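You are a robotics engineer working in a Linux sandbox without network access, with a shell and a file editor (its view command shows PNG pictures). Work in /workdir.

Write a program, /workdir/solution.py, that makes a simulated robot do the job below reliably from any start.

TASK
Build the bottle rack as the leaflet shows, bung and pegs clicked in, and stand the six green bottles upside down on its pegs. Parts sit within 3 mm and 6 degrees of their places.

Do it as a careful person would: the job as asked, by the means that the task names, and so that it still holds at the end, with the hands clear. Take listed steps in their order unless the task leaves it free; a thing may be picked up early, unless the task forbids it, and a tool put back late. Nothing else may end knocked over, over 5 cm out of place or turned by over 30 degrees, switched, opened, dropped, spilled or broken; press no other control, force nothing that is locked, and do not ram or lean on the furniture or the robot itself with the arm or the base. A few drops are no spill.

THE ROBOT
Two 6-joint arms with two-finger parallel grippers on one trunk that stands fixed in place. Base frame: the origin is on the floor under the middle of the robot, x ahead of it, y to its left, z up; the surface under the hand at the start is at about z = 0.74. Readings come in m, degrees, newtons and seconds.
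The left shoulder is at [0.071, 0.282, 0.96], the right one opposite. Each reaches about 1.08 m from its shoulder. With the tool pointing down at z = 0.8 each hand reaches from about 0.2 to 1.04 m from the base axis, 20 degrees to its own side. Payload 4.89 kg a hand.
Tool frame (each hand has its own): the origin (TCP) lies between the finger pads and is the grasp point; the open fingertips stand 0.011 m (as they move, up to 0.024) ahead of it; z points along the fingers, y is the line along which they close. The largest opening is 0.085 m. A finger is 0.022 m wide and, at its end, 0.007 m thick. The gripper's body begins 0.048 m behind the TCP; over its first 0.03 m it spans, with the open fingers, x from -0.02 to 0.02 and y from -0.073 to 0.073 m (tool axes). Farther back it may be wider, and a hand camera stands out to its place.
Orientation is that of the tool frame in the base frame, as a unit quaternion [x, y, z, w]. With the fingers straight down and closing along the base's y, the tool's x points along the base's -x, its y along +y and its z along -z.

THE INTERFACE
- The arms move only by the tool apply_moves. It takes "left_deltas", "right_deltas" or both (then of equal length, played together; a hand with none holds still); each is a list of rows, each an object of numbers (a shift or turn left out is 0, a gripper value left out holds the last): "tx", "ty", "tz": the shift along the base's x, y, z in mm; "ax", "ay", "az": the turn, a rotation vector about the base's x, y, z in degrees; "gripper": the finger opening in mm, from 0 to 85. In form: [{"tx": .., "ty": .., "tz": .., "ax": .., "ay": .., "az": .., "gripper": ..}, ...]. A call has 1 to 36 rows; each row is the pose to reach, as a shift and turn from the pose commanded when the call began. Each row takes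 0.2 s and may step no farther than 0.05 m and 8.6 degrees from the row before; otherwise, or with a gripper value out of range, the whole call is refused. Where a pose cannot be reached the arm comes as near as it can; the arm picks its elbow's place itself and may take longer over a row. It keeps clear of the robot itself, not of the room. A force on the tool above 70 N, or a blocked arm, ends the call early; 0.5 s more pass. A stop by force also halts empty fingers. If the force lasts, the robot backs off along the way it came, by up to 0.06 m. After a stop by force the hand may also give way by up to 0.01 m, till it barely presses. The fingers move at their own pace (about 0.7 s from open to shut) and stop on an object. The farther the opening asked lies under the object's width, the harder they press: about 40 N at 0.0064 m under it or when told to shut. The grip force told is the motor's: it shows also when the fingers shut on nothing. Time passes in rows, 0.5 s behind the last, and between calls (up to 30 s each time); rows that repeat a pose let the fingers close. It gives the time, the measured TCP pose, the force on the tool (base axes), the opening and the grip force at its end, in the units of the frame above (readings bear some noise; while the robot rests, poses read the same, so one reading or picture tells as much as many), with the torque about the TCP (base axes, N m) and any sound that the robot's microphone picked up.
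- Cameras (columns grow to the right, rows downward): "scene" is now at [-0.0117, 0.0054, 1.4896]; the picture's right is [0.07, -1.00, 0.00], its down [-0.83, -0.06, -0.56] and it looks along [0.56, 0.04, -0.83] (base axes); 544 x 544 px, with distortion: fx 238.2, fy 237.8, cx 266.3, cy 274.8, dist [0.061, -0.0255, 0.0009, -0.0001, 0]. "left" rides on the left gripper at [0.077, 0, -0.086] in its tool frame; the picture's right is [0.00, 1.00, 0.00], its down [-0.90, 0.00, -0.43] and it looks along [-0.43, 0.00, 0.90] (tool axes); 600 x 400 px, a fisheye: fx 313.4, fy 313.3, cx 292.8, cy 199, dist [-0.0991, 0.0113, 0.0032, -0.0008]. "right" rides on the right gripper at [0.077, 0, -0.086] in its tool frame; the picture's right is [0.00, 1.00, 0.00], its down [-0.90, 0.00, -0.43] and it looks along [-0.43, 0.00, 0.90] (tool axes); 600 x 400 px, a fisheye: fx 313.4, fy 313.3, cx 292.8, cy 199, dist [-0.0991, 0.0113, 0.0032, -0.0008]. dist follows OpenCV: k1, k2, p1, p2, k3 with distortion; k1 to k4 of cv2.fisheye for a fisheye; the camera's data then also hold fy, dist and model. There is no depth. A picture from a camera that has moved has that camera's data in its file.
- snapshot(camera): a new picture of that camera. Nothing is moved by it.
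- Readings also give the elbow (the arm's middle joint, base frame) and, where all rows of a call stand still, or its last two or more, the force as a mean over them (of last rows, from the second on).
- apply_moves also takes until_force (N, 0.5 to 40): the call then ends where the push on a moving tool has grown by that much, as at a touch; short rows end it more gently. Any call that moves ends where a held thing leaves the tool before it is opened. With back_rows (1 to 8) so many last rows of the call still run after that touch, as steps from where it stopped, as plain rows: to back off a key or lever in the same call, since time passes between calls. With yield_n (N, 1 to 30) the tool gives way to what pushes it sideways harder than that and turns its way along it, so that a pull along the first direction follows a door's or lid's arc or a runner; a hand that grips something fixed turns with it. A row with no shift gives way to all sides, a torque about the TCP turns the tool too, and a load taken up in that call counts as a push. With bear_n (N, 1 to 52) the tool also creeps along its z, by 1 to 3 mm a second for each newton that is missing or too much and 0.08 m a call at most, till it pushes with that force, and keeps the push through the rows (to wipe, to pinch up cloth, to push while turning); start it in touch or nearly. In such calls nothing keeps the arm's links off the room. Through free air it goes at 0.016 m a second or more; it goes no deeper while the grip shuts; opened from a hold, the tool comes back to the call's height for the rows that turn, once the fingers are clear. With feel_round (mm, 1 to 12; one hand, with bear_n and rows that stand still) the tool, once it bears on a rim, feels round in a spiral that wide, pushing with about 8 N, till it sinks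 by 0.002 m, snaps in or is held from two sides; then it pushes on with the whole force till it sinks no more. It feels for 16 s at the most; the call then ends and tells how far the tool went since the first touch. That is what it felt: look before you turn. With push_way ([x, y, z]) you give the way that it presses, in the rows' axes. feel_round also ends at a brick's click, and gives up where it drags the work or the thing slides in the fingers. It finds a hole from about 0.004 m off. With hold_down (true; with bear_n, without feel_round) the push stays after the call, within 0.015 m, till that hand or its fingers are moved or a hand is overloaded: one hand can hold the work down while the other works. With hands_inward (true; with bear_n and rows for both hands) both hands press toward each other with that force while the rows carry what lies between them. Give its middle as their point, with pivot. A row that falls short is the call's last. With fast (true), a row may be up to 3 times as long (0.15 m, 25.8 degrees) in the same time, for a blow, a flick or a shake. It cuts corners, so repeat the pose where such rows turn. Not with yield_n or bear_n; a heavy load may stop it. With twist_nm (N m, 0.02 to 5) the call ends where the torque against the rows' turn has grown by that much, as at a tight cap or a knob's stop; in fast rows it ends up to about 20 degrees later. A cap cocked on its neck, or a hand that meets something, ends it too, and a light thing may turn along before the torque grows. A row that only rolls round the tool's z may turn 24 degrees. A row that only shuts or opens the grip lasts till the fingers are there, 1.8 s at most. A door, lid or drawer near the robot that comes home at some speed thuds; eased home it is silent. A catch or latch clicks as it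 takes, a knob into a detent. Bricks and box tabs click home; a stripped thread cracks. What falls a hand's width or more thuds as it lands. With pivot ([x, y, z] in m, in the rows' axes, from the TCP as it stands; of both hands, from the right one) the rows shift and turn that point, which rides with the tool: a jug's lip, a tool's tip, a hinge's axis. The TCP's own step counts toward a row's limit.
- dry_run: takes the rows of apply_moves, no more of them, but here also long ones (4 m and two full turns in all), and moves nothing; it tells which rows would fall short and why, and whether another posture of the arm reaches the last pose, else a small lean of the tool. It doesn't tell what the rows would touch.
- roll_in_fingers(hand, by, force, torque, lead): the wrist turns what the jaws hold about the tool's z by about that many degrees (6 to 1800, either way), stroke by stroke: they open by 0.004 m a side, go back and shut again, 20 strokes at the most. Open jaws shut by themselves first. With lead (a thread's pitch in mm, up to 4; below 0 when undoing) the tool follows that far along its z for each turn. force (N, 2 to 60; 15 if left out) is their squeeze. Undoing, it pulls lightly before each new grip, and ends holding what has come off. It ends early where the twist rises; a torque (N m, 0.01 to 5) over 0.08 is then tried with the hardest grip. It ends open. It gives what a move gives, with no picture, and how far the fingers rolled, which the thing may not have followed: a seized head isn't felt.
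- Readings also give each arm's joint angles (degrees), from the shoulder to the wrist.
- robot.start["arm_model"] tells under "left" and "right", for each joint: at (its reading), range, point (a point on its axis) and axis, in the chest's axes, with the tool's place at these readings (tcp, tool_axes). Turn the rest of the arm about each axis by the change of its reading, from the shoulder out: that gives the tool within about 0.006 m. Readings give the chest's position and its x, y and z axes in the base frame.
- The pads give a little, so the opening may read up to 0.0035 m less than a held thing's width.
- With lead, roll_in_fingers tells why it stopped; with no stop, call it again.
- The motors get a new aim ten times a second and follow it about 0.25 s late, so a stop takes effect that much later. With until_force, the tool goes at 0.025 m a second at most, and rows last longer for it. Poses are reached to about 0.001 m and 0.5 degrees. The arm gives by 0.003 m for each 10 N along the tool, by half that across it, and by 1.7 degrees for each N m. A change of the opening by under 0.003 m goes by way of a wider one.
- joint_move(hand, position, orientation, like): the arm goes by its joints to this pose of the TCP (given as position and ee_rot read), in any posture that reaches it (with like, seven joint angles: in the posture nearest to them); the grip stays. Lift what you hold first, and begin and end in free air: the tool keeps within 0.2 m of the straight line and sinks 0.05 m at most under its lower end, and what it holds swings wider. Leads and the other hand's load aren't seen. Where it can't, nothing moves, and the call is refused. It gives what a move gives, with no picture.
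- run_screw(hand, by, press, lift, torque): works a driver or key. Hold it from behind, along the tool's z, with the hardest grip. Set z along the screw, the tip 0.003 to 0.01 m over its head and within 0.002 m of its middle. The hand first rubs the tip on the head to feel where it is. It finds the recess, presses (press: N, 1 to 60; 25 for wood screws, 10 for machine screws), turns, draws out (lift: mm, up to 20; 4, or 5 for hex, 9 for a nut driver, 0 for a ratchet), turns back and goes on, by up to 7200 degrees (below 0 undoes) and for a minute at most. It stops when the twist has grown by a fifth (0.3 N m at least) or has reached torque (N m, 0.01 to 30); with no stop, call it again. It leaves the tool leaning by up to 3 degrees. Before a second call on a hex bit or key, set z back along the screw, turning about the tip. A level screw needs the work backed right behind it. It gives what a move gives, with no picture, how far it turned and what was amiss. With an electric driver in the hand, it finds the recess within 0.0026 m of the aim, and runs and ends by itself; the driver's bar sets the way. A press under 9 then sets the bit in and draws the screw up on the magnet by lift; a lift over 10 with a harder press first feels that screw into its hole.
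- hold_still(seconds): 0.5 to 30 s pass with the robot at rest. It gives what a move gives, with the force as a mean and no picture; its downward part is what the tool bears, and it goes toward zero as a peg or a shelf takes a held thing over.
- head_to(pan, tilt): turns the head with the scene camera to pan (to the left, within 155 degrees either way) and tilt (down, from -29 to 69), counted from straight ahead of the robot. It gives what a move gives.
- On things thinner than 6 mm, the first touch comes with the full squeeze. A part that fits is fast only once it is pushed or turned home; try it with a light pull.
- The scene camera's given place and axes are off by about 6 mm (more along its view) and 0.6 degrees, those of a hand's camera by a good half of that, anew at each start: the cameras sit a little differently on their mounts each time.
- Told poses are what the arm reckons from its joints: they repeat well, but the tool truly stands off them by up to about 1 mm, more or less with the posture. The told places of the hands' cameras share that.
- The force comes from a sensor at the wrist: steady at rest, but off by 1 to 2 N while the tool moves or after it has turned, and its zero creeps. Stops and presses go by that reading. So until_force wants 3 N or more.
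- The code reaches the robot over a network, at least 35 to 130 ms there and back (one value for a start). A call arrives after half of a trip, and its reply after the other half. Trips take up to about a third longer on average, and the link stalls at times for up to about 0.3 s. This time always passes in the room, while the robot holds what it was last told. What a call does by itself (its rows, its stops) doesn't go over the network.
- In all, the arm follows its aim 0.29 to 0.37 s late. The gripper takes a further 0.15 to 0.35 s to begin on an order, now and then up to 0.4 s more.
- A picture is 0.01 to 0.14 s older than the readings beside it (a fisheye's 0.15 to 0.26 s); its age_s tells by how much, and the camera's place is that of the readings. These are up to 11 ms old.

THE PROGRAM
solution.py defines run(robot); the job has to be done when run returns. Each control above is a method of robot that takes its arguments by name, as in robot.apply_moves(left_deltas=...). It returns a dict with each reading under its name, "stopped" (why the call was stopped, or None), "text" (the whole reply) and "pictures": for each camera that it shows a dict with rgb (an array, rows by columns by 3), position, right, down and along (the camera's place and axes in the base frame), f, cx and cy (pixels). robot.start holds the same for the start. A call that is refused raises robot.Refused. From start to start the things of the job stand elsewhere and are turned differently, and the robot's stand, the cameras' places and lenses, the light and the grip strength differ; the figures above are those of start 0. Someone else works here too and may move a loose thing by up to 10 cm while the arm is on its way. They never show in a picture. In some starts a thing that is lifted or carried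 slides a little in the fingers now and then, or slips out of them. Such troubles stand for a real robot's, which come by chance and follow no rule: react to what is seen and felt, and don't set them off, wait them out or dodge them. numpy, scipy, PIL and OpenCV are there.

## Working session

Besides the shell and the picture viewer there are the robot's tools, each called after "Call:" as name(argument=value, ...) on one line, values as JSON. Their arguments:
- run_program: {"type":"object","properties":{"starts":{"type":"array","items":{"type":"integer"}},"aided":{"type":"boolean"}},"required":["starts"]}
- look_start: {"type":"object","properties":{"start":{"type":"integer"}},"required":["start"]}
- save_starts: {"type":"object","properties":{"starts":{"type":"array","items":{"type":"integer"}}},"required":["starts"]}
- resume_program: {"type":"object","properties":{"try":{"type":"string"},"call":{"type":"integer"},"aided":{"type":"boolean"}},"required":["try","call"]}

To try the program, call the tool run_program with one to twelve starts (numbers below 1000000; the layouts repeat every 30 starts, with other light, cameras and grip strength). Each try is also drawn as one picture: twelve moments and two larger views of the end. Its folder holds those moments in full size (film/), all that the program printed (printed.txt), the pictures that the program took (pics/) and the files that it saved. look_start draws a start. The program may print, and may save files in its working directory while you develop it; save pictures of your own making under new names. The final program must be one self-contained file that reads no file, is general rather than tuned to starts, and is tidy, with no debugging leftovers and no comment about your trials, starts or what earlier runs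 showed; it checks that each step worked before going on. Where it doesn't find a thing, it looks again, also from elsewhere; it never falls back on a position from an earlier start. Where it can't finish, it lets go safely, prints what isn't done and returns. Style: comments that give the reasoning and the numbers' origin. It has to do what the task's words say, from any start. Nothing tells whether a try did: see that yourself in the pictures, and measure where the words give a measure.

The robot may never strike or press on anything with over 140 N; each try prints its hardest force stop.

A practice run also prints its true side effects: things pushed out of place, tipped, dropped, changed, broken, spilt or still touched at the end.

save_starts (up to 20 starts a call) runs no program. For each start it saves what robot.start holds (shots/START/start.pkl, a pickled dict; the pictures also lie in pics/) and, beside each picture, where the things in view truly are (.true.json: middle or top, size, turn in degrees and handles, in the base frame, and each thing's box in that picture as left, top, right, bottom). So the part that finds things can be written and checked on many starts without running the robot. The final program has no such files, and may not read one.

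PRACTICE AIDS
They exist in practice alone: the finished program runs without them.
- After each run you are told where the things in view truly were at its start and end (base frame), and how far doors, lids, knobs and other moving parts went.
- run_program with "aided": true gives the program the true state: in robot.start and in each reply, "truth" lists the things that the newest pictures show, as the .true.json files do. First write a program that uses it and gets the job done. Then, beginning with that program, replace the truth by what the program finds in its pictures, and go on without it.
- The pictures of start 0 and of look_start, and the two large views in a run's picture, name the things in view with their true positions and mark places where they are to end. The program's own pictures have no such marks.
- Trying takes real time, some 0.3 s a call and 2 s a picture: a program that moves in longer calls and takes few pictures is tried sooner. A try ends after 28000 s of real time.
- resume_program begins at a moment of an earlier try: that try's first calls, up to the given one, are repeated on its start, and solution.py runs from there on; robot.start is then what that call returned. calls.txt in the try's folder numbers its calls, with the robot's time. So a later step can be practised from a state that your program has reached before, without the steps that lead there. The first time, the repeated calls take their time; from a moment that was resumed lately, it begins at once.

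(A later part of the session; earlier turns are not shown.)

Call:
run_program(starts=[154,155,156,157,158,159,160,161,162,163,164,165])

```text
start 154: the program ran to its end; ended at 681 s after 308 calls; force stops 0; side effects: none; picture: runs/041_start154/film.png
truly, at the start (base frame, m): drip pan middle [0.57, 0.158, 0.749], turned -86.0 degrees; peg rail middle [0.535, -0.098, 0.755], turned 0.0 degrees; peg rail middle [0.681, -0.363, 0.751], turned 0.0 degrees; stubby beer bottle middle [0.426, 0.52, 0.819], turned -92.0 degrees; stubby beer bottle middle [0.413, 0.431, 0.819], turned -102.0 degrees; stubby beer bottle middle [0.524, 0.439, 0.819], turned -151.0 degrees; stubby beer bottle middle [0.401, 0.236, 0.815], turned 142.0 degrees; stubby beer bottle middle [0.671, 0.566, 0.819], turned 104.0 degrees; stubby beer bottle middle [0.634, 0.416, 0.819], turned -65.0 degrees; drain bung middle [0.396, -0.202, 0.756], turned -176.0 degrees; bottle peg middle [0.37, -0.254, 0.785], turned -135.0 degrees; bottle peg middle [0.377, -0.388, 0.78], turned 2.0 degrees; bottle peg middle [0.369, 0.093, 0.78], turned 51.0 degrees; bottle peg middle [0.451, -0.175, 0.784], turned 87.0 degrees; bottle peg middle [0.751, -0.163, 0.78], turned -162.0 degrees; bottle peg middle [0.881, -0.204, 0.78], turned 14.0 degrees
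truly, at the end (base frame, m): drip pan middle [0.571, 0.159, 0.749], turned -86.0 degrees; peg rail middle [0.622, 0.163, 0.755], turned 94.0 degrees; peg rail middle [0.519, 0.155, 0.755], turned 94.0 degrees; stubby beer bottle middle [0.518, 0.155, 0.846], turned -67.0 degrees; stubby beer bottle middle [0.512, 0.246, 0.846], turned -93.0 degrees; stubby beer bottle middle [0.629, 0.07, 0.846], turned 10.0 degrees; stubby beer bottle middle [0.614, 0.255, 0.846], turned 63.0 degrees; stubby beer bottle middle [0.671, 0.566, 0.819], turned 104.0 degrees; stubby beer bottle middle [0.621, 0.162, 0.846], turned -76.0 degrees; drain bung middle [0.574, 0.113, 0.757], turned 169.0 degrees; bottle peg middle [0.37, -0.253, 0.785], turned -135.0 degrees; bottle peg middle [0.519, 0.155, 0.798], turned 98.0 degrees; bottle peg middle [0.615, 0.255, 0.798], turned 45.0 degrees; bottle peg middle [0.629, 0.071, 0.798], turned 92.0 degrees; bottle peg middle [0.622, 0.163, 0.798], turned -147.0 degrees; bottle peg middle [0.512, 0.247, 0.798], turned 52.0 degrees
Setback: a peg is stuck to what it stands on.
Setback: a peg is stuck to what it stands on.
Not done: the second row of pegs (2 of 3 in place), the second row of bottles (2 of 3 in place).

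start 155: the program ran to its end; ended at 784 s after 369 calls; force stops 0; side effects: none; picture: runs/041_start155/film.png
truly, at the start (base frame, m): drip pan middle [0.658, 0.054, 0.749], turned -82.0 degrees; peg rail middle [0.635, -0.198, 0.755], turned 0.0 degrees; peg rail middle [0.635, -0.274, 0.755], turned 0.0 degrees; stubby beer bottle middle [0.518, 0.433, 0.819], turned 48.0 degrees; stubby beer bottle middle [0.51, 0.317, 0.819], turned -124.0 degrees; stubby beer bottle middle [0.623, 0.407, 0.819], turned -68.0 degrees; stubby beer bottle middle [0.483, 0.097, 0.815], turned -60.0 degrees; stubby beer bottle middle [0.752, 0.431, 0.819], turned 156.0 degrees; stubby beer bottle middle [0.698, 0.31, 0.819], turned 78.0 degrees; drain bung middle [0.539, -0.331, 0.756], turned 90.0 degrees; bottle peg middle [0.619, -0.459, 0.78], turned -127.0 degrees; bottle peg middle [0.597, -0.521, 0.78], turned 172.0 degrees; bottle peg middle [0.475, -0.017, 0.78], turned 96.0 degrees; bottle peg middle [0.933, -0.316, 0.78], turned -36.0 degrees; bottle peg middle [0.471, -0.483, 0.78], turned -67.0 degrees; bottle peg middle [0.848, -0.28, 0.78], turned 44.0 degrees
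truly, at the end (base frame, m): drip pan middle [0.657, 0.055, 0.749], turned -82.0 degrees; peg rail middle [0.708, 0.062, 0.755], turned 98.0 degrees; peg rail middle [0.605, 0.048, 0.755], turned 98.0 degrees; stubby beer bottle middle [0.618, -0.043, 0.846], turned 171.0 degrees; stubby beer bottle middle [0.721, -0.028, 0.846], turned -28.0 degrees; stubby beer bottle middle [0.591, 0.139, 0.846], turned -93.0 degrees; stubby beer bottle middle [0.695, 0.153, 0.846], turned -121.0 degrees; stubby beer bottle middle [0.604, 0.047, 0.846], turned 62.0 degrees; stubby beer bottle middle [0.707, 0.062, 0.846], turned 140.0 degrees; drain bung middle [0.664, 0.009, 0.757], turned 98.0 degrees; bottle peg middle [0.618, -0.043, 0.798], turned -59.0 degrees; bottle peg middle [0.605, 0.048, 0.798], turned -160.0 degrees; bottle peg middle [0.695, 0.154, 0.798], turned 94.0 degrees; bottle peg middle [0.722, -0.028, 0.798], turned -18.0 degrees; bottle peg middle [0.708, 0.063, 0.798], turned -49.0 degrees; bottle peg middle [0.592, 0.139, 0.798], turned 31.0 degrees
The rack is built and holds the six bottles.

start 156: the program ran to its end; ended at 822 s after 366 calls; force stops 0; side effects: none; picture: runs/041_start156/film.png
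truly, at the start (base frame, m): drip pan middle [0.701, 0.089, 0.749], turned -82.0 degrees; peg rail middle [0.685, -0.148, 0.755], turned 0.0 degrees; peg rail middle [0.666, -0.221, 0.755], turned 180.0 degrees; stubby beer bottle middle [0.548, 0.443, 0.819], turned -125.0 degrees; stubby beer bottle middle [0.647, 0.46, 0.819], turned 73.0 degrees; stubby beer bottle middle [0.752, 0.498, 0.819], turned -138.0 degrees; stubby beer bottle middle [0.524, 0.01, 0.815], turned 101.0 degrees; stubby beer bottle middle [0.668, 0.317, 0.819], turned 128.0 degrees; stubby beer bottle middle [0.768, 0.308, 0.819], turned 171.0 degrees; drain bung middle [0.536, -0.074, 0.752], turned 22.0 degrees; bottle peg middle [0.554, -0.413, 0.78], turned -137.0 degrees; bottle peg middle [0.878, -0.22, 0.78], turned -1.0 degrees; bottle peg middle [0.896, -0.376, 0.78], turned 135.0 degrees; bottle peg middle [0.802, -0.423, 0.78], turned -180.0 degrees; bottle peg middle [0.555, -0.303, 0.784], turned 97.0 degrees; bottle peg middle [0.651, -0.277, 0.784], turned 9.0 degrees
truly, at the end (base frame, m): drip pan middle [0.702, 0.09, 0.749], turned -82.0 degrees; peg rail middle [0.753, 0.098, 0.755], turned 98.0 degrees; peg rail middle [0.65, 0.084, 0.755], turned -82.0 degrees; stubby beer bottle middle [0.649, 0.085, 0.846], turned -17.0 degrees; stubby beer bottle middle [0.637, 0.176, 0.846], turned 124.0 degrees; stubby beer bottle middle [0.661, -0.007, 0.846], turned -5.0 degrees; stubby beer bottle middle [0.74, 0.19, 0.846], turned 76.0 degrees; stubby beer bottle middle [0.752, 0.098, 0.846], turned 89.0 degrees; stubby beer bottle middle [0.764, 0.007, 0.846], turned 48.0 degrees; drain bung middle [0.708, 0.045, 0.757], turned 78.0 degrees; bottle peg middle [0.638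, 0.175, 0.798], turned -109.0 degrees; bottle peg middle [0.753, 0.098, 0.798], turned 7.0 degrees; bottle peg middle [0.662, -0.007, 0.798], turned 151.0 degrees; bottle peg middle [0.765, 0.007, 0.798], turned -162.0 degrees; bottle peg middle [0.65, 0.084, 0.798], turned 83.0 degrees; bottle peg middle [0.741, 0.189, 0.798], turned 28.0 degrees
The rack is built and holds the six bottles.

start 157: the program ran to its end; ended at 769 s after 345 calls; force stops 0; side effects: none; picture: runs/041_start157/film.png
truly, at the start (base frame, m): drip pan middle [0.702, 0.083, 0.749], turned -83.0 degrees; peg rail middle [0.697, -0.145, 0.755], turned -1.0 degrees; peg rail middle [0.695, -0.221, 0.755], turned -1.0 degrees; stubby beer bottle middle [0.556, 0.456, 0.819], turned -157.0 degrees; stubby beer bottle middle [0.604, 0.332, 0.819], turned 33.0 degrees; stubby beer bottle middle [0.658, 0.432, 0.819], turned -87.0 degrees; stubby beer bottle middle [0.523, 0.197, 0.815], turned -148.0 degrees; stubby beer bottle middle [0.753, 0.406, 0.819], turned -136.0 degrees; stubby beer bottle middle [0.758, 0.326, 0.819], turned -87.0 degrees; drain bung middle [0.743, -0.343, 0.756], turned -8.0 degrees; bottle peg middle [0.557, -0.412, 0.78], turned -115.0 degrees; bottle peg middle [0.655, -0.342, 0.784], turned -67.0 degrees; bottle peg middle [0.497, -0.333, 0.78], turned 58.0 degrees; bottle peg middle [0.685, -0.28, 0.784], turned 179.0 degrees; bottle peg middle [0.689, -0.406, 0.78], turned -161.0 degrees; bottle peg middle [0.744, -0.29, 0.784], turned 103.0 degrees
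truly, at the end (base frame, m): drip pan middle [0.701, 0.082, 0.749], turned -83.0 degrees; peg rail middle [0.752, 0.089, 0.755], turned 97.0 degrees; peg rail middle [0.649, 0.076, 0.755], turned -83.0 degrees; stubby beer bottle middle [0.66, -0.016, 0.846], turned 15.0 degrees; stubby beer bottle middle [0.763, -0.003, 0.846], turned -176.0 degrees; stubby beer bottle middle [0.648, 0.076, 0.846], turned -56.0 degrees; stubby beer bottle middle [0.74, 0.18, 0.846], turned -25.0 degrees; stubby beer bottle middle [0.637, 0.167, 0.846], turned -17.0 degrees; stubby beer bottle middle [0.751, 0.088, 0.846], turned -45.0 degrees; drain bung middle [0.707, 0.037, 0.757], turned -61.0 degrees; bottle peg middle [0.638, 0.167, 0.798], turned -88.0 degrees; bottle peg middle [0.752, 0.089, 0.798], turned -49.0 degrees; bottle peg middle [0.66, -0.015, 0.798], turned 68.0 degrees; bottle peg middle [0.764, -0.003, 0.798], turned 158.0 degrees; bottle peg middle [0.649, 0.076, 0.798], turned -133.0 degrees; bottle peg middle [0.741, 0.18, 0.798], turned 111.0 degrees
The rack is built and holds the six bottles.

start 158: the program ran to its end; ended at 756 s after 353 calls; force stops 0; side effects: none; picture: runs/041_start158/film.png
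truly, at the start (base frame, m): drip pan middle [0.728, -0.017, 0.749], turned -13.0 degrees; peg rail middle [0.735, -0.198, 0.755], turned 0.0 degrees; peg rail middle [0.735, -0.274, 0.755], turned 0.0 degrees; stubby beer bottle middle [0.608, 0.43, 0.819], turned -150.0 degrees; stubby beer bottle middle [0.684, 0.171, 0.815], turned 95.0 degrees; stubby beer bottle middle [0.8, 0.342, 0.819], turned 174.0 degrees; stubby beer bottle middle [0.711, 0.265, 0.819], turned -90.0 degrees; stubby beer bottle middle [0.797, 0.435, 0.819], turned 141.0 degrees; stubby beer bottle middle [0.876, 0.181, 0.815], turned -11.0 degrees; drain bung middle [0.619, -0.433, 0.752], turned 93.0 degrees; bottle peg middle [0.821, -0.487, 0.78], turned 141.0 degrees; bottle peg middle [0.965, -0.284, 0.78], turned 179.0 degrees; bottle peg middle [1.016, -0.297, 0.78], turned -77.0 degrees; bottle peg middle [0.814, -0.376, 0.784], turned 89.0 degrees; bottle peg middle [0.701, -0.342, 0.784], turned -45.0 degrees; bottle peg middle [0.719, -0.485, 0.78], turned 170.0 degrees
truly, at the end (base frame, m): drip pan middle [0.727, -0.018, 0.749], turned -13.0 degrees; peg rail middle [0.738, 0.032, 0.755], turned -13.0 degrees; peg rail middle [0.714, -0.069, 0.755], turned -13.0 degrees; stubby beer bottle middle [0.624, -0.048, 0.846], turned -13.0 degrees; stubby beer bottle middle [0.827, 0.011, 0.846], turned 92.0 degrees; stubby beer bottle middle [0.802, -0.09, 0.846], turned 23.0 degrees; stubby beer bottle middle [0.648, 0.052, 0.846], turned -84.0 degrees; stubby beer bottle middle [0.715, -0.068, 0.846], turned 56.0 degrees; stubby beer bottle middle [0.738, 0.032, 0.846], turned -163.0 degrees; bottle peg middle [0.625, -0.047, 0.798], turned 158.0 degrees; bottle peg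 middle [0.714, -0.069, 0.798], turned -166.0 degrees; bottle peg middle [0.828, 0.011, 0.798], turned -60.0 degrees; bottle peg middle [0.649, 0.053, 0.798], turned 105.0 degrees; bottle peg middle [0.738, 0.032, 0.798], turned -28.0 degrees; bottle peg middle [0.804, -0.09, 0.798], turned -174.0 degrees
The rack is built and holds the six bottles.

start 159: the program ran to its end; ended at 748 s after 336 calls; force stops 0; side effects: none; picture: runs/041_start159/film.png
truly, at the start (base frame, m): drip pan middle [0.444, 0.072, 0.749], turned -83.0 degrees; peg rail middle [0.535, -0.148, 0.755], turned 0.0 degrees; peg rail middle [0.535, -0.224, 0.755], turned 0.0 degrees; stubby beer bottle middle [0.383, 0.465, 0.819], turned 62.0 degrees; stubby beer bottle middle [0.422, 0.325, 0.819], turned -81.0 degrees; stubby beer bottle middle [0.635, 0.36, 0.819], turned -70.0 degrees; stubby beer bottle middle [0.527, 0.35, 0.819], turned 124.0 degrees; stubby beer bottle middle [0.604, 0.492, 0.819], turned 29.0 degrees; stubby beer bottle middle [0.623, 0.165, 0.815], turned 33.0 degrees; drain bung middle [0.697, -0.086, 0.752], turned -106.0 degrees; bottle peg middle [0.499, -0.455, 0.78], turned -85.0 degrees; bottle peg middle [0.636, -0.405, 0.78], turned 24.0 degrees; bottle peg middle [0.437, -0.305, 0.784], turned 111.0 degrees; bottle peg middle [0.351, -0.125, 0.78], turned -1.0 degrees; bottle peg middle [0.551, -0.404, 0.78], turned -95.0 degrees; bottle peg middle [0.678, -0.333, 0.784], turned -109.0 degrees
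truly, at the end (base frame, m): drip pan middle [0.443, 0.073, 0.749], turned -83.0 degrees; peg rail middle [0.495, 0.079, 0.755], turned 97.0 degrees; peg rail middle [0.392, 0.066, 0.755], turned 97.0 degrees; stubby beer bottle middle [0.391, 0.066, 0.846], turned 114.0 degrees; stubby beer bottle middle [0.494, 0.079, 0.846], turned -39.0 degrees; stubby beer bottle middle [0.38, 0.158, 0.846], turned -82.0 degrees; stubby beer bottle middle [0.506, -0.011, 0.846], turned 92.0 degrees; stubby beer bottle middle [0.403, -0.025, 0.846], turned -171.0 degrees; stubby beer bottle middle [0.483, 0.171, 0.846], turned 164.0 degrees; drain bung middle [0.449, 0.027, 0.757], turned -89.0 degrees; bottle peg middle [0.403, -0.025, 0.798], turned -56.0 degrees; bottle peg middle [0.392, 0.066, 0.798], turned 51.0 degrees; bottle peg middle [0.484, 0.171, 0.798], turned 150.0 degrees; bottle peg middle [0.507, -0.012, 0.798], turned 2.0 degrees; bottle peg middle [0.495, 0.08, 0.798], turned -77.0 degrees; bottle peg middle [0.38, 0.157, 0.798], turned -92.0 degrees
The rack is built and holds the six bottles.

start 160: the program ran to its end; ended at 814 s after 361 calls; force stops 0; side effects: none; picture: runs/041_start160/film.png
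truly, at the start (base frame, m): drip pan middle [0.732, -0.024, 0.749], turned -91.0 degrees; peg rail middle [0.685, -0.248, 0.755], turned 0.0 degrees; peg rail middle [0.685, -0.324, 0.755], turned 0.0 degrees; stubby beer bottle middle [0.813, 0.391, 0.819], turned 100.0 degrees; stubby beer bottle middle [0.6, 0.273, 0.819], turned 52.0 degrees; stubby beer bottle middle [0.658, 0.401, 0.819], turned 75.0 degrees; stubby beer bottle middle [0.563, -0.065, 0.815], turned 160.0 degrees; stubby beer bottle middle [0.526, 0.071, 0.815], turned -115.0 degrees; stubby beer bottle middle [0.78, 0.209, 0.819], turned 23.0 degrees; drain bung middle [0.898, -0.39, 0.752], turned 77.0 degrees; bottle peg middle [0.653, -0.4, 0.784], turned -100.0 degrees; bottle peg middle [0.58, -0.486, 0.78], turned 93.0 degrees; bottle peg middle [0.68, -0.532, 0.78], turned 57.0 degrees; bottle peg middle [0.581, -0.146, 0.78], turned -23.0 degrees; bottle peg middle [0.932, -0.328, 0.78], turned 142.0 degrees; bottle peg middle [0.574, -0.423, 0.784], turned 175.0 degrees
truly, at the end (base frame, m): drip pan middle [0.731, -0.023, 0.749], turned -91.0 degrees; peg rail middle [0.783, -0.024, 0.755], turned 89.0 degrees; peg rail middle [0.678, -0.022, 0.755], turned 89.0 degrees; stubby beer bottle middle [0.677, -0.022, 0.846], turned 108.0 degrees; stubby beer bottle middle [0.679, 0.07, 0.846], turned 138.0 degrees; stubby beer bottle middle [0.677, -0.114, 0.846], turned 134.0 degrees; stubby beer bottle middle [0.783, 0.068, 0.846], turned 19.0 degrees; stubby beer bottle middle [0.782, -0.024, 0.846], turned -55.0 degrees; stubby beer bottle middle [0.78, -0.116, 0.846], turned 176.0 degrees; drain bung middle [0.73, -0.069, 0.757], turned 66.0 degrees; bottle peg middle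 [0.677, -0.114, 0.798], turned -92.0 degrees; bottle peg middle [0.678, -0.022, 0.798], turned 82.0 degrees; bottle peg middle [0.68, 0.07, 0.798], turned 86.0 degrees; bottle peg middle [0.781, -0.116, 0.798], turned -73.0 degrees; bottle peg middle [0.783, -0.024, 0.798], turned 162.0 degrees; bottle peg middle [0.784, 0.068, 0.798], turned -135.0 degrees
The rack is built and holds the six bottles.

start 161: the program ran to its end; ended at 786 s after 364 calls; force stops 0; side effects: none; picture: runs/041_start161/film.png
truly, at the start (base frame, m): drip pan middle [0.556, 0.014, 0.749], turned 180.0 degrees; peg rail middle [0.535, -0.148, 0.755], turned 0.0 degrees; peg rail middle [0.535, -0.224, 0.755], turned 0.0 degrees; stubby beer bottle middle [0.41, 0.33, 0.819], turned 75.0 degrees; stubby beer bottle middle [0.676, 0.211, 0.815], turned 179.0 degrees; stubby beer bottle middle [0.611, 0.452, 0.819], turned -71.0 degrees; stubby beer bottle middle [0.491, 0.443, 0.819], turned 125.0 degrees; stubby beer bottle middle [0.518, 0.214, 0.815], turned -11.0 degrees; stubby beer bottle middle [0.598, 0.369, 0.819], turned 83.0 degrees; drain bung middle [0.763, -0.227, 0.752], turned -23.0 degrees; bottle peg middle [0.507, -0.41, 0.78], turned -3.0 degrees; bottle peg middle [0.425, -0.467, 0.78], turned -137.0 degrees; bottle peg middle [0.355, -0.329, 0.78], turned -26.0 degrees; bottle peg middle [0.561, -0.337, 0.784], turned -45.0 degrees; bottle peg middle [0.617, -0.453, 0.78], turned 26.0 degrees; bottle peg middle [0.856, -0.234, 0.78], turned -90.0 degrees
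truly, at the end (base frame, m): drip pan middle [0.555, 0.015, 0.749], turned 179.0 degrees; peg rail middle [0.554, -0.037, 0.755], turned -1.0 degrees; peg rail middle [0.556, 0.067, 0.755], turned -1.0 degrees; stubby beer bottle middle [0.462, -0.037, 0.846], turned 154.0 degrees; stubby beer bottle middle [0.555, -0.036, 0.846], turned 9.0 degrees; stubby beer bottle middle [0.463, 0.068, 0.846], turned -60.0 degrees; stubby beer bottle middle [0.557, 0.067, 0.846], turned 43.0 degrees; stubby beer bottle middle [0.645, -0.039, 0.846], turned -161.0 degrees; stubby beer bottle middle [0.647, 0.066, 0.846], turned 87.0 degrees; drain bung middle [0.509, 0.015, 0.757], turned -14.0 degrees; bottle peg middle [0.556, 0.067, 0.798], turned -158.0 degrees; bottle peg middle [0.648, 0.066, 0.798], turned 62.0 degrees; bottle peg middle [0.462, -0.036, 0.798], turned -27.0 degrees; bottle peg middle [0.554, -0.037, 0.798], turned 46.0 degrees; bottle peg middle [0.646, -0.039, 0.798], turned -112.0 degrees; parts tray middle [0.537, 0.4, 0.746], turned -91.0 degrees
The rack is built and holds the six bottles.

start 162: the program ran to its end; ended at 720 s after 330 calls; force stops 0; side effects: none; picture: runs/041_start162/film.png
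truly, at the start (base frame, m): drip pan middle [0.62, 0.086, 0.749], turned -88.0 degrees; peg rail middle [0.585, -0.148, 0.755], turned 0.0 degrees; peg rail middle [0.585, -0.224, 0.755], turned 0.0 degrees; stubby beer bottle middle [0.447, 0.484, 0.819], turned 151.0 degrees; stubby beer bottle middle [0.436, 0.386, 0.819], turned 40.0 degrees; stubby beer bottle middle [0.558, 0.502, 0.819], turned 86.0 degrees; stubby beer bottle middle [0.449, 0.119, 0.815], turned 80.0 degrees; stubby beer bottle middle [0.56, 0.346, 0.819], turned -107.0 degrees; stubby beer bottle middle [0.677, 0.364, 0.819], turned -4.0 degrees; drain bung middle [0.796, -0.372, 0.752], turned -72.0 degrees; bottle peg middle [0.463, -0.46, 0.78], turned -134.0 degrees; bottle peg middle [0.397, -0.191, 0.78], turned -129.0 degrees; bottle peg middle [0.448, -0.072, 0.78], turned -68.0 degrees; bottle peg middle [0.593, -0.29, 0.784], turned -168.0 degrees; bottle peg middle [0.462, -0.337, 0.784], turned 88.0 degrees; bottle peg middle [0.616, -0.437, 0.78], turned -75.0 degrees
truly, at the end (base frame, m): drip pan middle [0.622, 0.087, 0.749], turned -88.0 degrees; peg rail middle [0.674, 0.089, 0.755], turned 92.0 degrees; peg rail middle [0.569, 0.085, 0.755], turned -88.0 degrees; stubby beer bottle middle [0.571, -0.007, 0.846], turned 50.0 degrees; stubby beer bottle middle [0.565, 0.177, 0.846], turned 131.0 degrees; stubby beer bottle middle [0.568, 0.085, 0.846], turned 135.0 degrees; stubby beer bottle middle [0.67, 0.181, 0.846], turned 102.0 degrees; stubby beer bottle middle [0.674, 0.089, 0.846], turned -51.0 degrees; stubby beer bottle middle [0.677, -0.003, 0.846], turned -153.0 degrees; drain bung middle [0.623, 0.041, 0.757], turned -51.0 degrees; bottle peg middle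 [0.566, 0.177, 0.798], turned -152.0 degrees; bottle peg middle [0.674, 0.089, 0.798], turned -128.0 degrees; bottle peg middle [0.671, 0.181, 0.798], turned -66.0 degrees; bottle peg middle [0.677, -0.003, 0.798], turned -152.0 degrees; bottle peg middle [0.569, 0.085, 0.798], turned 99.0 degrees; bottle peg middle [0.572, -0.007, 0.798], turned -52.0 degrees
The rack is built and holds the six bottles.

start 163: the program ran to its end; ended at 778 s after 374 calls; force stops 0; side effects: none; picture: runs/041_start163/film.png
truly, at the start (base frame, m): drip pan middle [0.589, -0.067, 0.749], turned -96.0 degrees; peg rail middle [0.535, -0.298, 0.755], turned 0.0 degrees; peg rail middle [0.535, -0.374, 0.755], turned 0.0 degrees; stubby beer bottle middle [0.405, 0.357, 0.819], turned 133.0 degrees; stubby beer bottle middle [0.387, 0.013, 0.815], turned -174.0 degrees; stubby beer bottle middle [0.4, 0.254, 0.819], turned -163.0 degrees; stubby beer bottle middle [0.522, 0.174, 0.819], turned 164.0 degrees; stubby beer bottle middle [0.629, 0.276, 0.819], turned -128.0 degrees; stubby beer bottle middle [0.616, 0.177, 0.819], turned 25.0 degrees; drain bung middle [0.763, -0.526, 0.752], turned -141.0 degrees; bottle peg middle [0.355, -0.254, 0.78], turned -62.0 degrees; bottle peg middle [0.584, -0.464, 0.784], turned -61.0 degrees; bottle peg middle [0.513, -0.46, 0.784], turned 116.0 degrees; bottle peg middle [0.423, -0.164, 0.78], turned -54.0 degrees; bottle peg middle [0.804, -0.406, 0.78], turned -71.0 degrees; bottle peg middle [0.678, -0.488, 0.784], turned -55.0 degrees
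truly, at the end (base frame, m): drip pan middle [0.591, -0.064, 0.749], turned -96.0 degrees; peg rail middle [0.643, -0.069, 0.755], turned 84.0 degrees; peg rail middle [0.54, -0.058, 0.755], turned 84.0 degrees; stubby beer bottle middle [0.531, -0.149, 0.846], turned 20.0 degrees; stubby beer bottle middle [0.653, 0.023, 0.846], turned -24.0 degrees; stubby beer bottle middle [0.539, -0.058, 0.846], turned 17.0 degrees; stubby beer bottle middle [0.633, -0.16, 0.846], turned 29.0 degrees; stubby beer bottle middle [0.549, 0.033, 0.846], turned -38.0 degrees; stubby beer bottle middle [0.642, -0.07, 0.846], turned 168.0 degrees; drain bung middle [0.586, -0.11, 0.757], turned -127.0 degrees; bottle peg middle [0.53, -0.15, 0.798], turned -4.0 degrees; bottle peg middle [0.643, -0.069, 0.798], turned -47.0 degrees; bottle peg middle [0.653, 0.022, 0.798], turned 132.0 degrees; bottle peg middle [0.633, -0.161, 0.798], turned -61.0 degrees; bottle peg middle [0.54, -0.058, 0.798], turned -49.0 degrees; bottle peg middle [0.55, 0.033, 0.798], turned -31.0 degrees
The rack is built and holds the six bottles.

start 164: the program ran to its end; ended at 746 s after 336 calls; force stops 0; side effects: none; picture: runs/041_start164/film.png
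truly, at the start (base frame, m): drip pan middle [0.639, 0.081, 0.749], turned 77.0 degrees; peg rail middle [0.635, -0.148, 0.755], turned 0.0 degrees; peg rail middle [0.635, -0.224, 0.755], turned 0.0 degrees; stubby beer bottle middle [0.46, 0.239, 0.815], turned 3.0 degrees; stubby beer bottle middle [0.712, 0.517, 0.819], turned 11.0 degrees; stubby beer bottle middle [0.631, 0.471, 0.819], turned -15.0 degrees; stubby beer bottle middle [0.63, 0.382, 0.819], turned 81.0 degrees; stubby beer bottle middle [0.49, 0.467, 0.819], turned -85.0 degrees; stubby beer bottle middle [0.726, 0.402, 0.819], turned 170.0 degrees; drain bung middle [0.553, -0.418, 0.752], turned 99.0 degrees; bottle peg middle [0.598, -0.418, 0.78], turned -1.0 degrees; bottle peg middle [0.817, -0.197, 0.78], turned -15.0 degrees; bottle peg middle [0.884, -0.286, 0.78], turned 130.0 degrees; bottle peg middle [0.514, -0.333, 0.784], turned 151.0 degrees; bottle peg middle [0.9, -0.223, 0.78], turned 122.0 degrees; bottle peg middle [0.657, -0.297, 0.784], turned -126.0 degrees
truly, at the end (base frame, m): drip pan middle [0.641, 0.082, 0.749], turned 78.0 degrees; peg rail middle [0.591, 0.094, 0.755], turned 78.0 degrees; peg rail middle [0.693, 0.071, 0.755], turned 78.0 degrees; stubby beer bottle middle [0.61, 0.183, 0.846], turned -165.0 degrees; stubby beer bottle middle [0.672, -0.019, 0.846], turned -174.0 degrees; stubby beer bottle middle [0.711, 0.161, 0.846], turned 153.0 degrees; stubby beer bottle middle [0.59, 0.094, 0.846], turned 118.0 degrees; stubby beer bottle middle [0.692, 0.07, 0.846], turned -7.0 degrees; stubby beer bottle middle [0.57, 0.004, 0.846], turned 29.0 degrees; drain bung middle [0.651, 0.127, 0.757], turned 117.0 degrees; bottle peg middle [0.673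, -0.019, 0.798], turned 10.0 degrees; bottle peg middle [0.712, 0.161, 0.798], turned 146.0 degrees; bottle peg middle [0.571, 0.004, 0.798], turned 159.0 degrees; bottle peg middle [0.693, 0.071, 0.798], turned 78.0 degrees; parts tray middle [0.627, 0.432, 0.746], turned -84.0 degrees
The rack is built and holds the six bottles.

start 165: the program ran to its end; ended at 838 s after 394 calls; force stops 0; side effects: none; picture: runs/041_start165/film.png
truly, at the start (base frame, m): drip pan middle [0.678, 0.028, 0.749], turned -14.0 degrees; peg rail middle [0.685, -0.198, 0.755], turned 0.0 degrees; peg rail middle [0.685, -0.274, 0.755], turned 0.0 degrees; stubby beer bottle middle [0.559, 0.309, 0.819], turned 43.0 degrees; stubby beer bottle middle [0.769, 0.429, 0.819], turned 97.0 degrees; stubby beer bottle middle [0.674, 0.371, 0.819], turned -74.0 degrees; stubby beer bottle middle [0.653, 0.247, 0.819], turned -57.0 degrees; stubby beer bottle middle [0.819, 0.354, 0.819], turned 178.0 degrees; stubby beer bottle middle [0.754, 0.241, 0.819], turned -52.0 degrees; drain bung middle [0.809, -0.142, 0.752], turned 34.0 degrees; bottle peg middle [0.493, -0.151, 0.78], turned 121.0 degrees; bottle peg middle [0.589, -0.353, 0.784], turned -177.0 degrees; bottle peg middle [0.679, -0.337, 0.784], turned 28.0 degrees; bottle peg middle [0.663, -0.523, 0.78], turned 86.0 degrees; bottle peg middle [0.628, -0.462, 0.78], turned 165.0 degrees; bottle peg middle [0.992, -0.211, 0.78], turned 28.0 degrees
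truly, at the end (base frame, m): drip pan middle [0.678, 0.029, 0.749], turned -14.0 degrees; peg rail middle [0.69, 0.08, 0.755], turned -14.0 degrees; peg rail middle [0.665, -0.021, 0.755], turned 166.0 degrees; stubby beer bottle middle [0.601, 0.101, 0.846], turned 154.0 degrees; stubby beer bottle middle [0.575, 0.0, 0.846], turned 99.0 degrees; stubby beer bottle middle [0.755, -0.043, 0.846], turned -88.0 degrees; stubby beer bottle middle [0.778, 0.058, 0.846], turned -117.0 degrees; stubby beer bottle middle [0.665, -0.022, 0.846], turned 23.0 degrees; stubby beer bottle middle [0.69, 0.079, 0.846], turned 117.0 degrees; drain bung middle [0.723, 0.018, 0.757], turned 40.0 degrees; bottle peg middle [0.601, 0.101, 0.798], turned 127.0 degrees; bottle peg middle [0.69, 0.08, 0.798], turned -161.0 degrees; bottle peg middle [0.779, 0.058, 0.798], turned 44.0 degrees; bottle peg middle [0.755, -0.043, 0.798], turned 100.0 degrees; bottle peg middle [0.665, -0.021, 0.798], turned -178.0 degrees; bottle peg middle [0.576, 0.0, 0.798], turned 26.0 degrees
Setback: a rail has not gone down between its ribs.
Setback: a rail has not gone down between its ribs.
Setback: the left hand's load slipped out.
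The rack is built and holds the six bottles.
```

View /workdir/runs/041_start165/film.png

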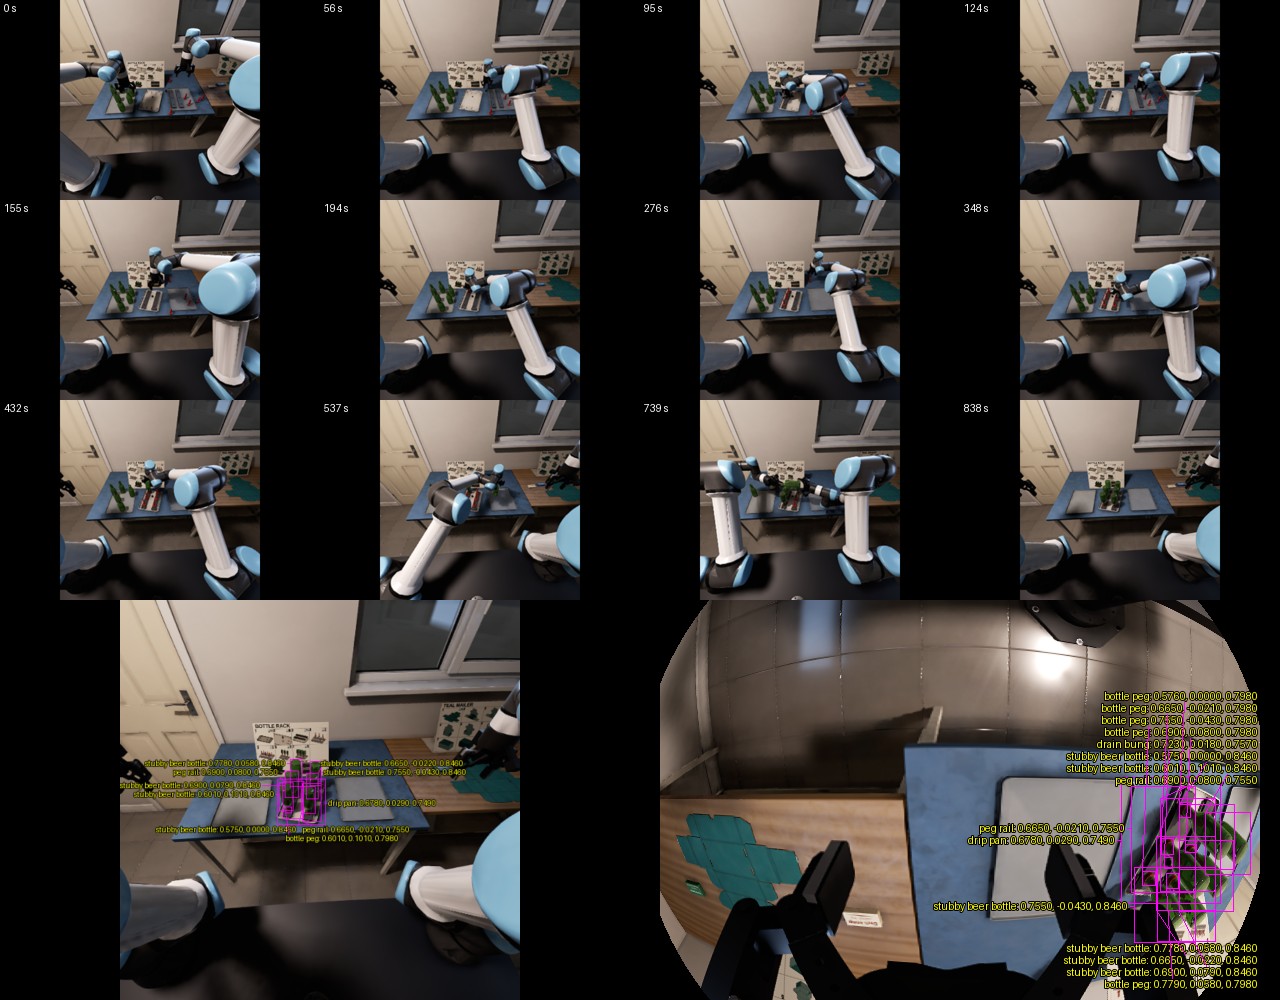

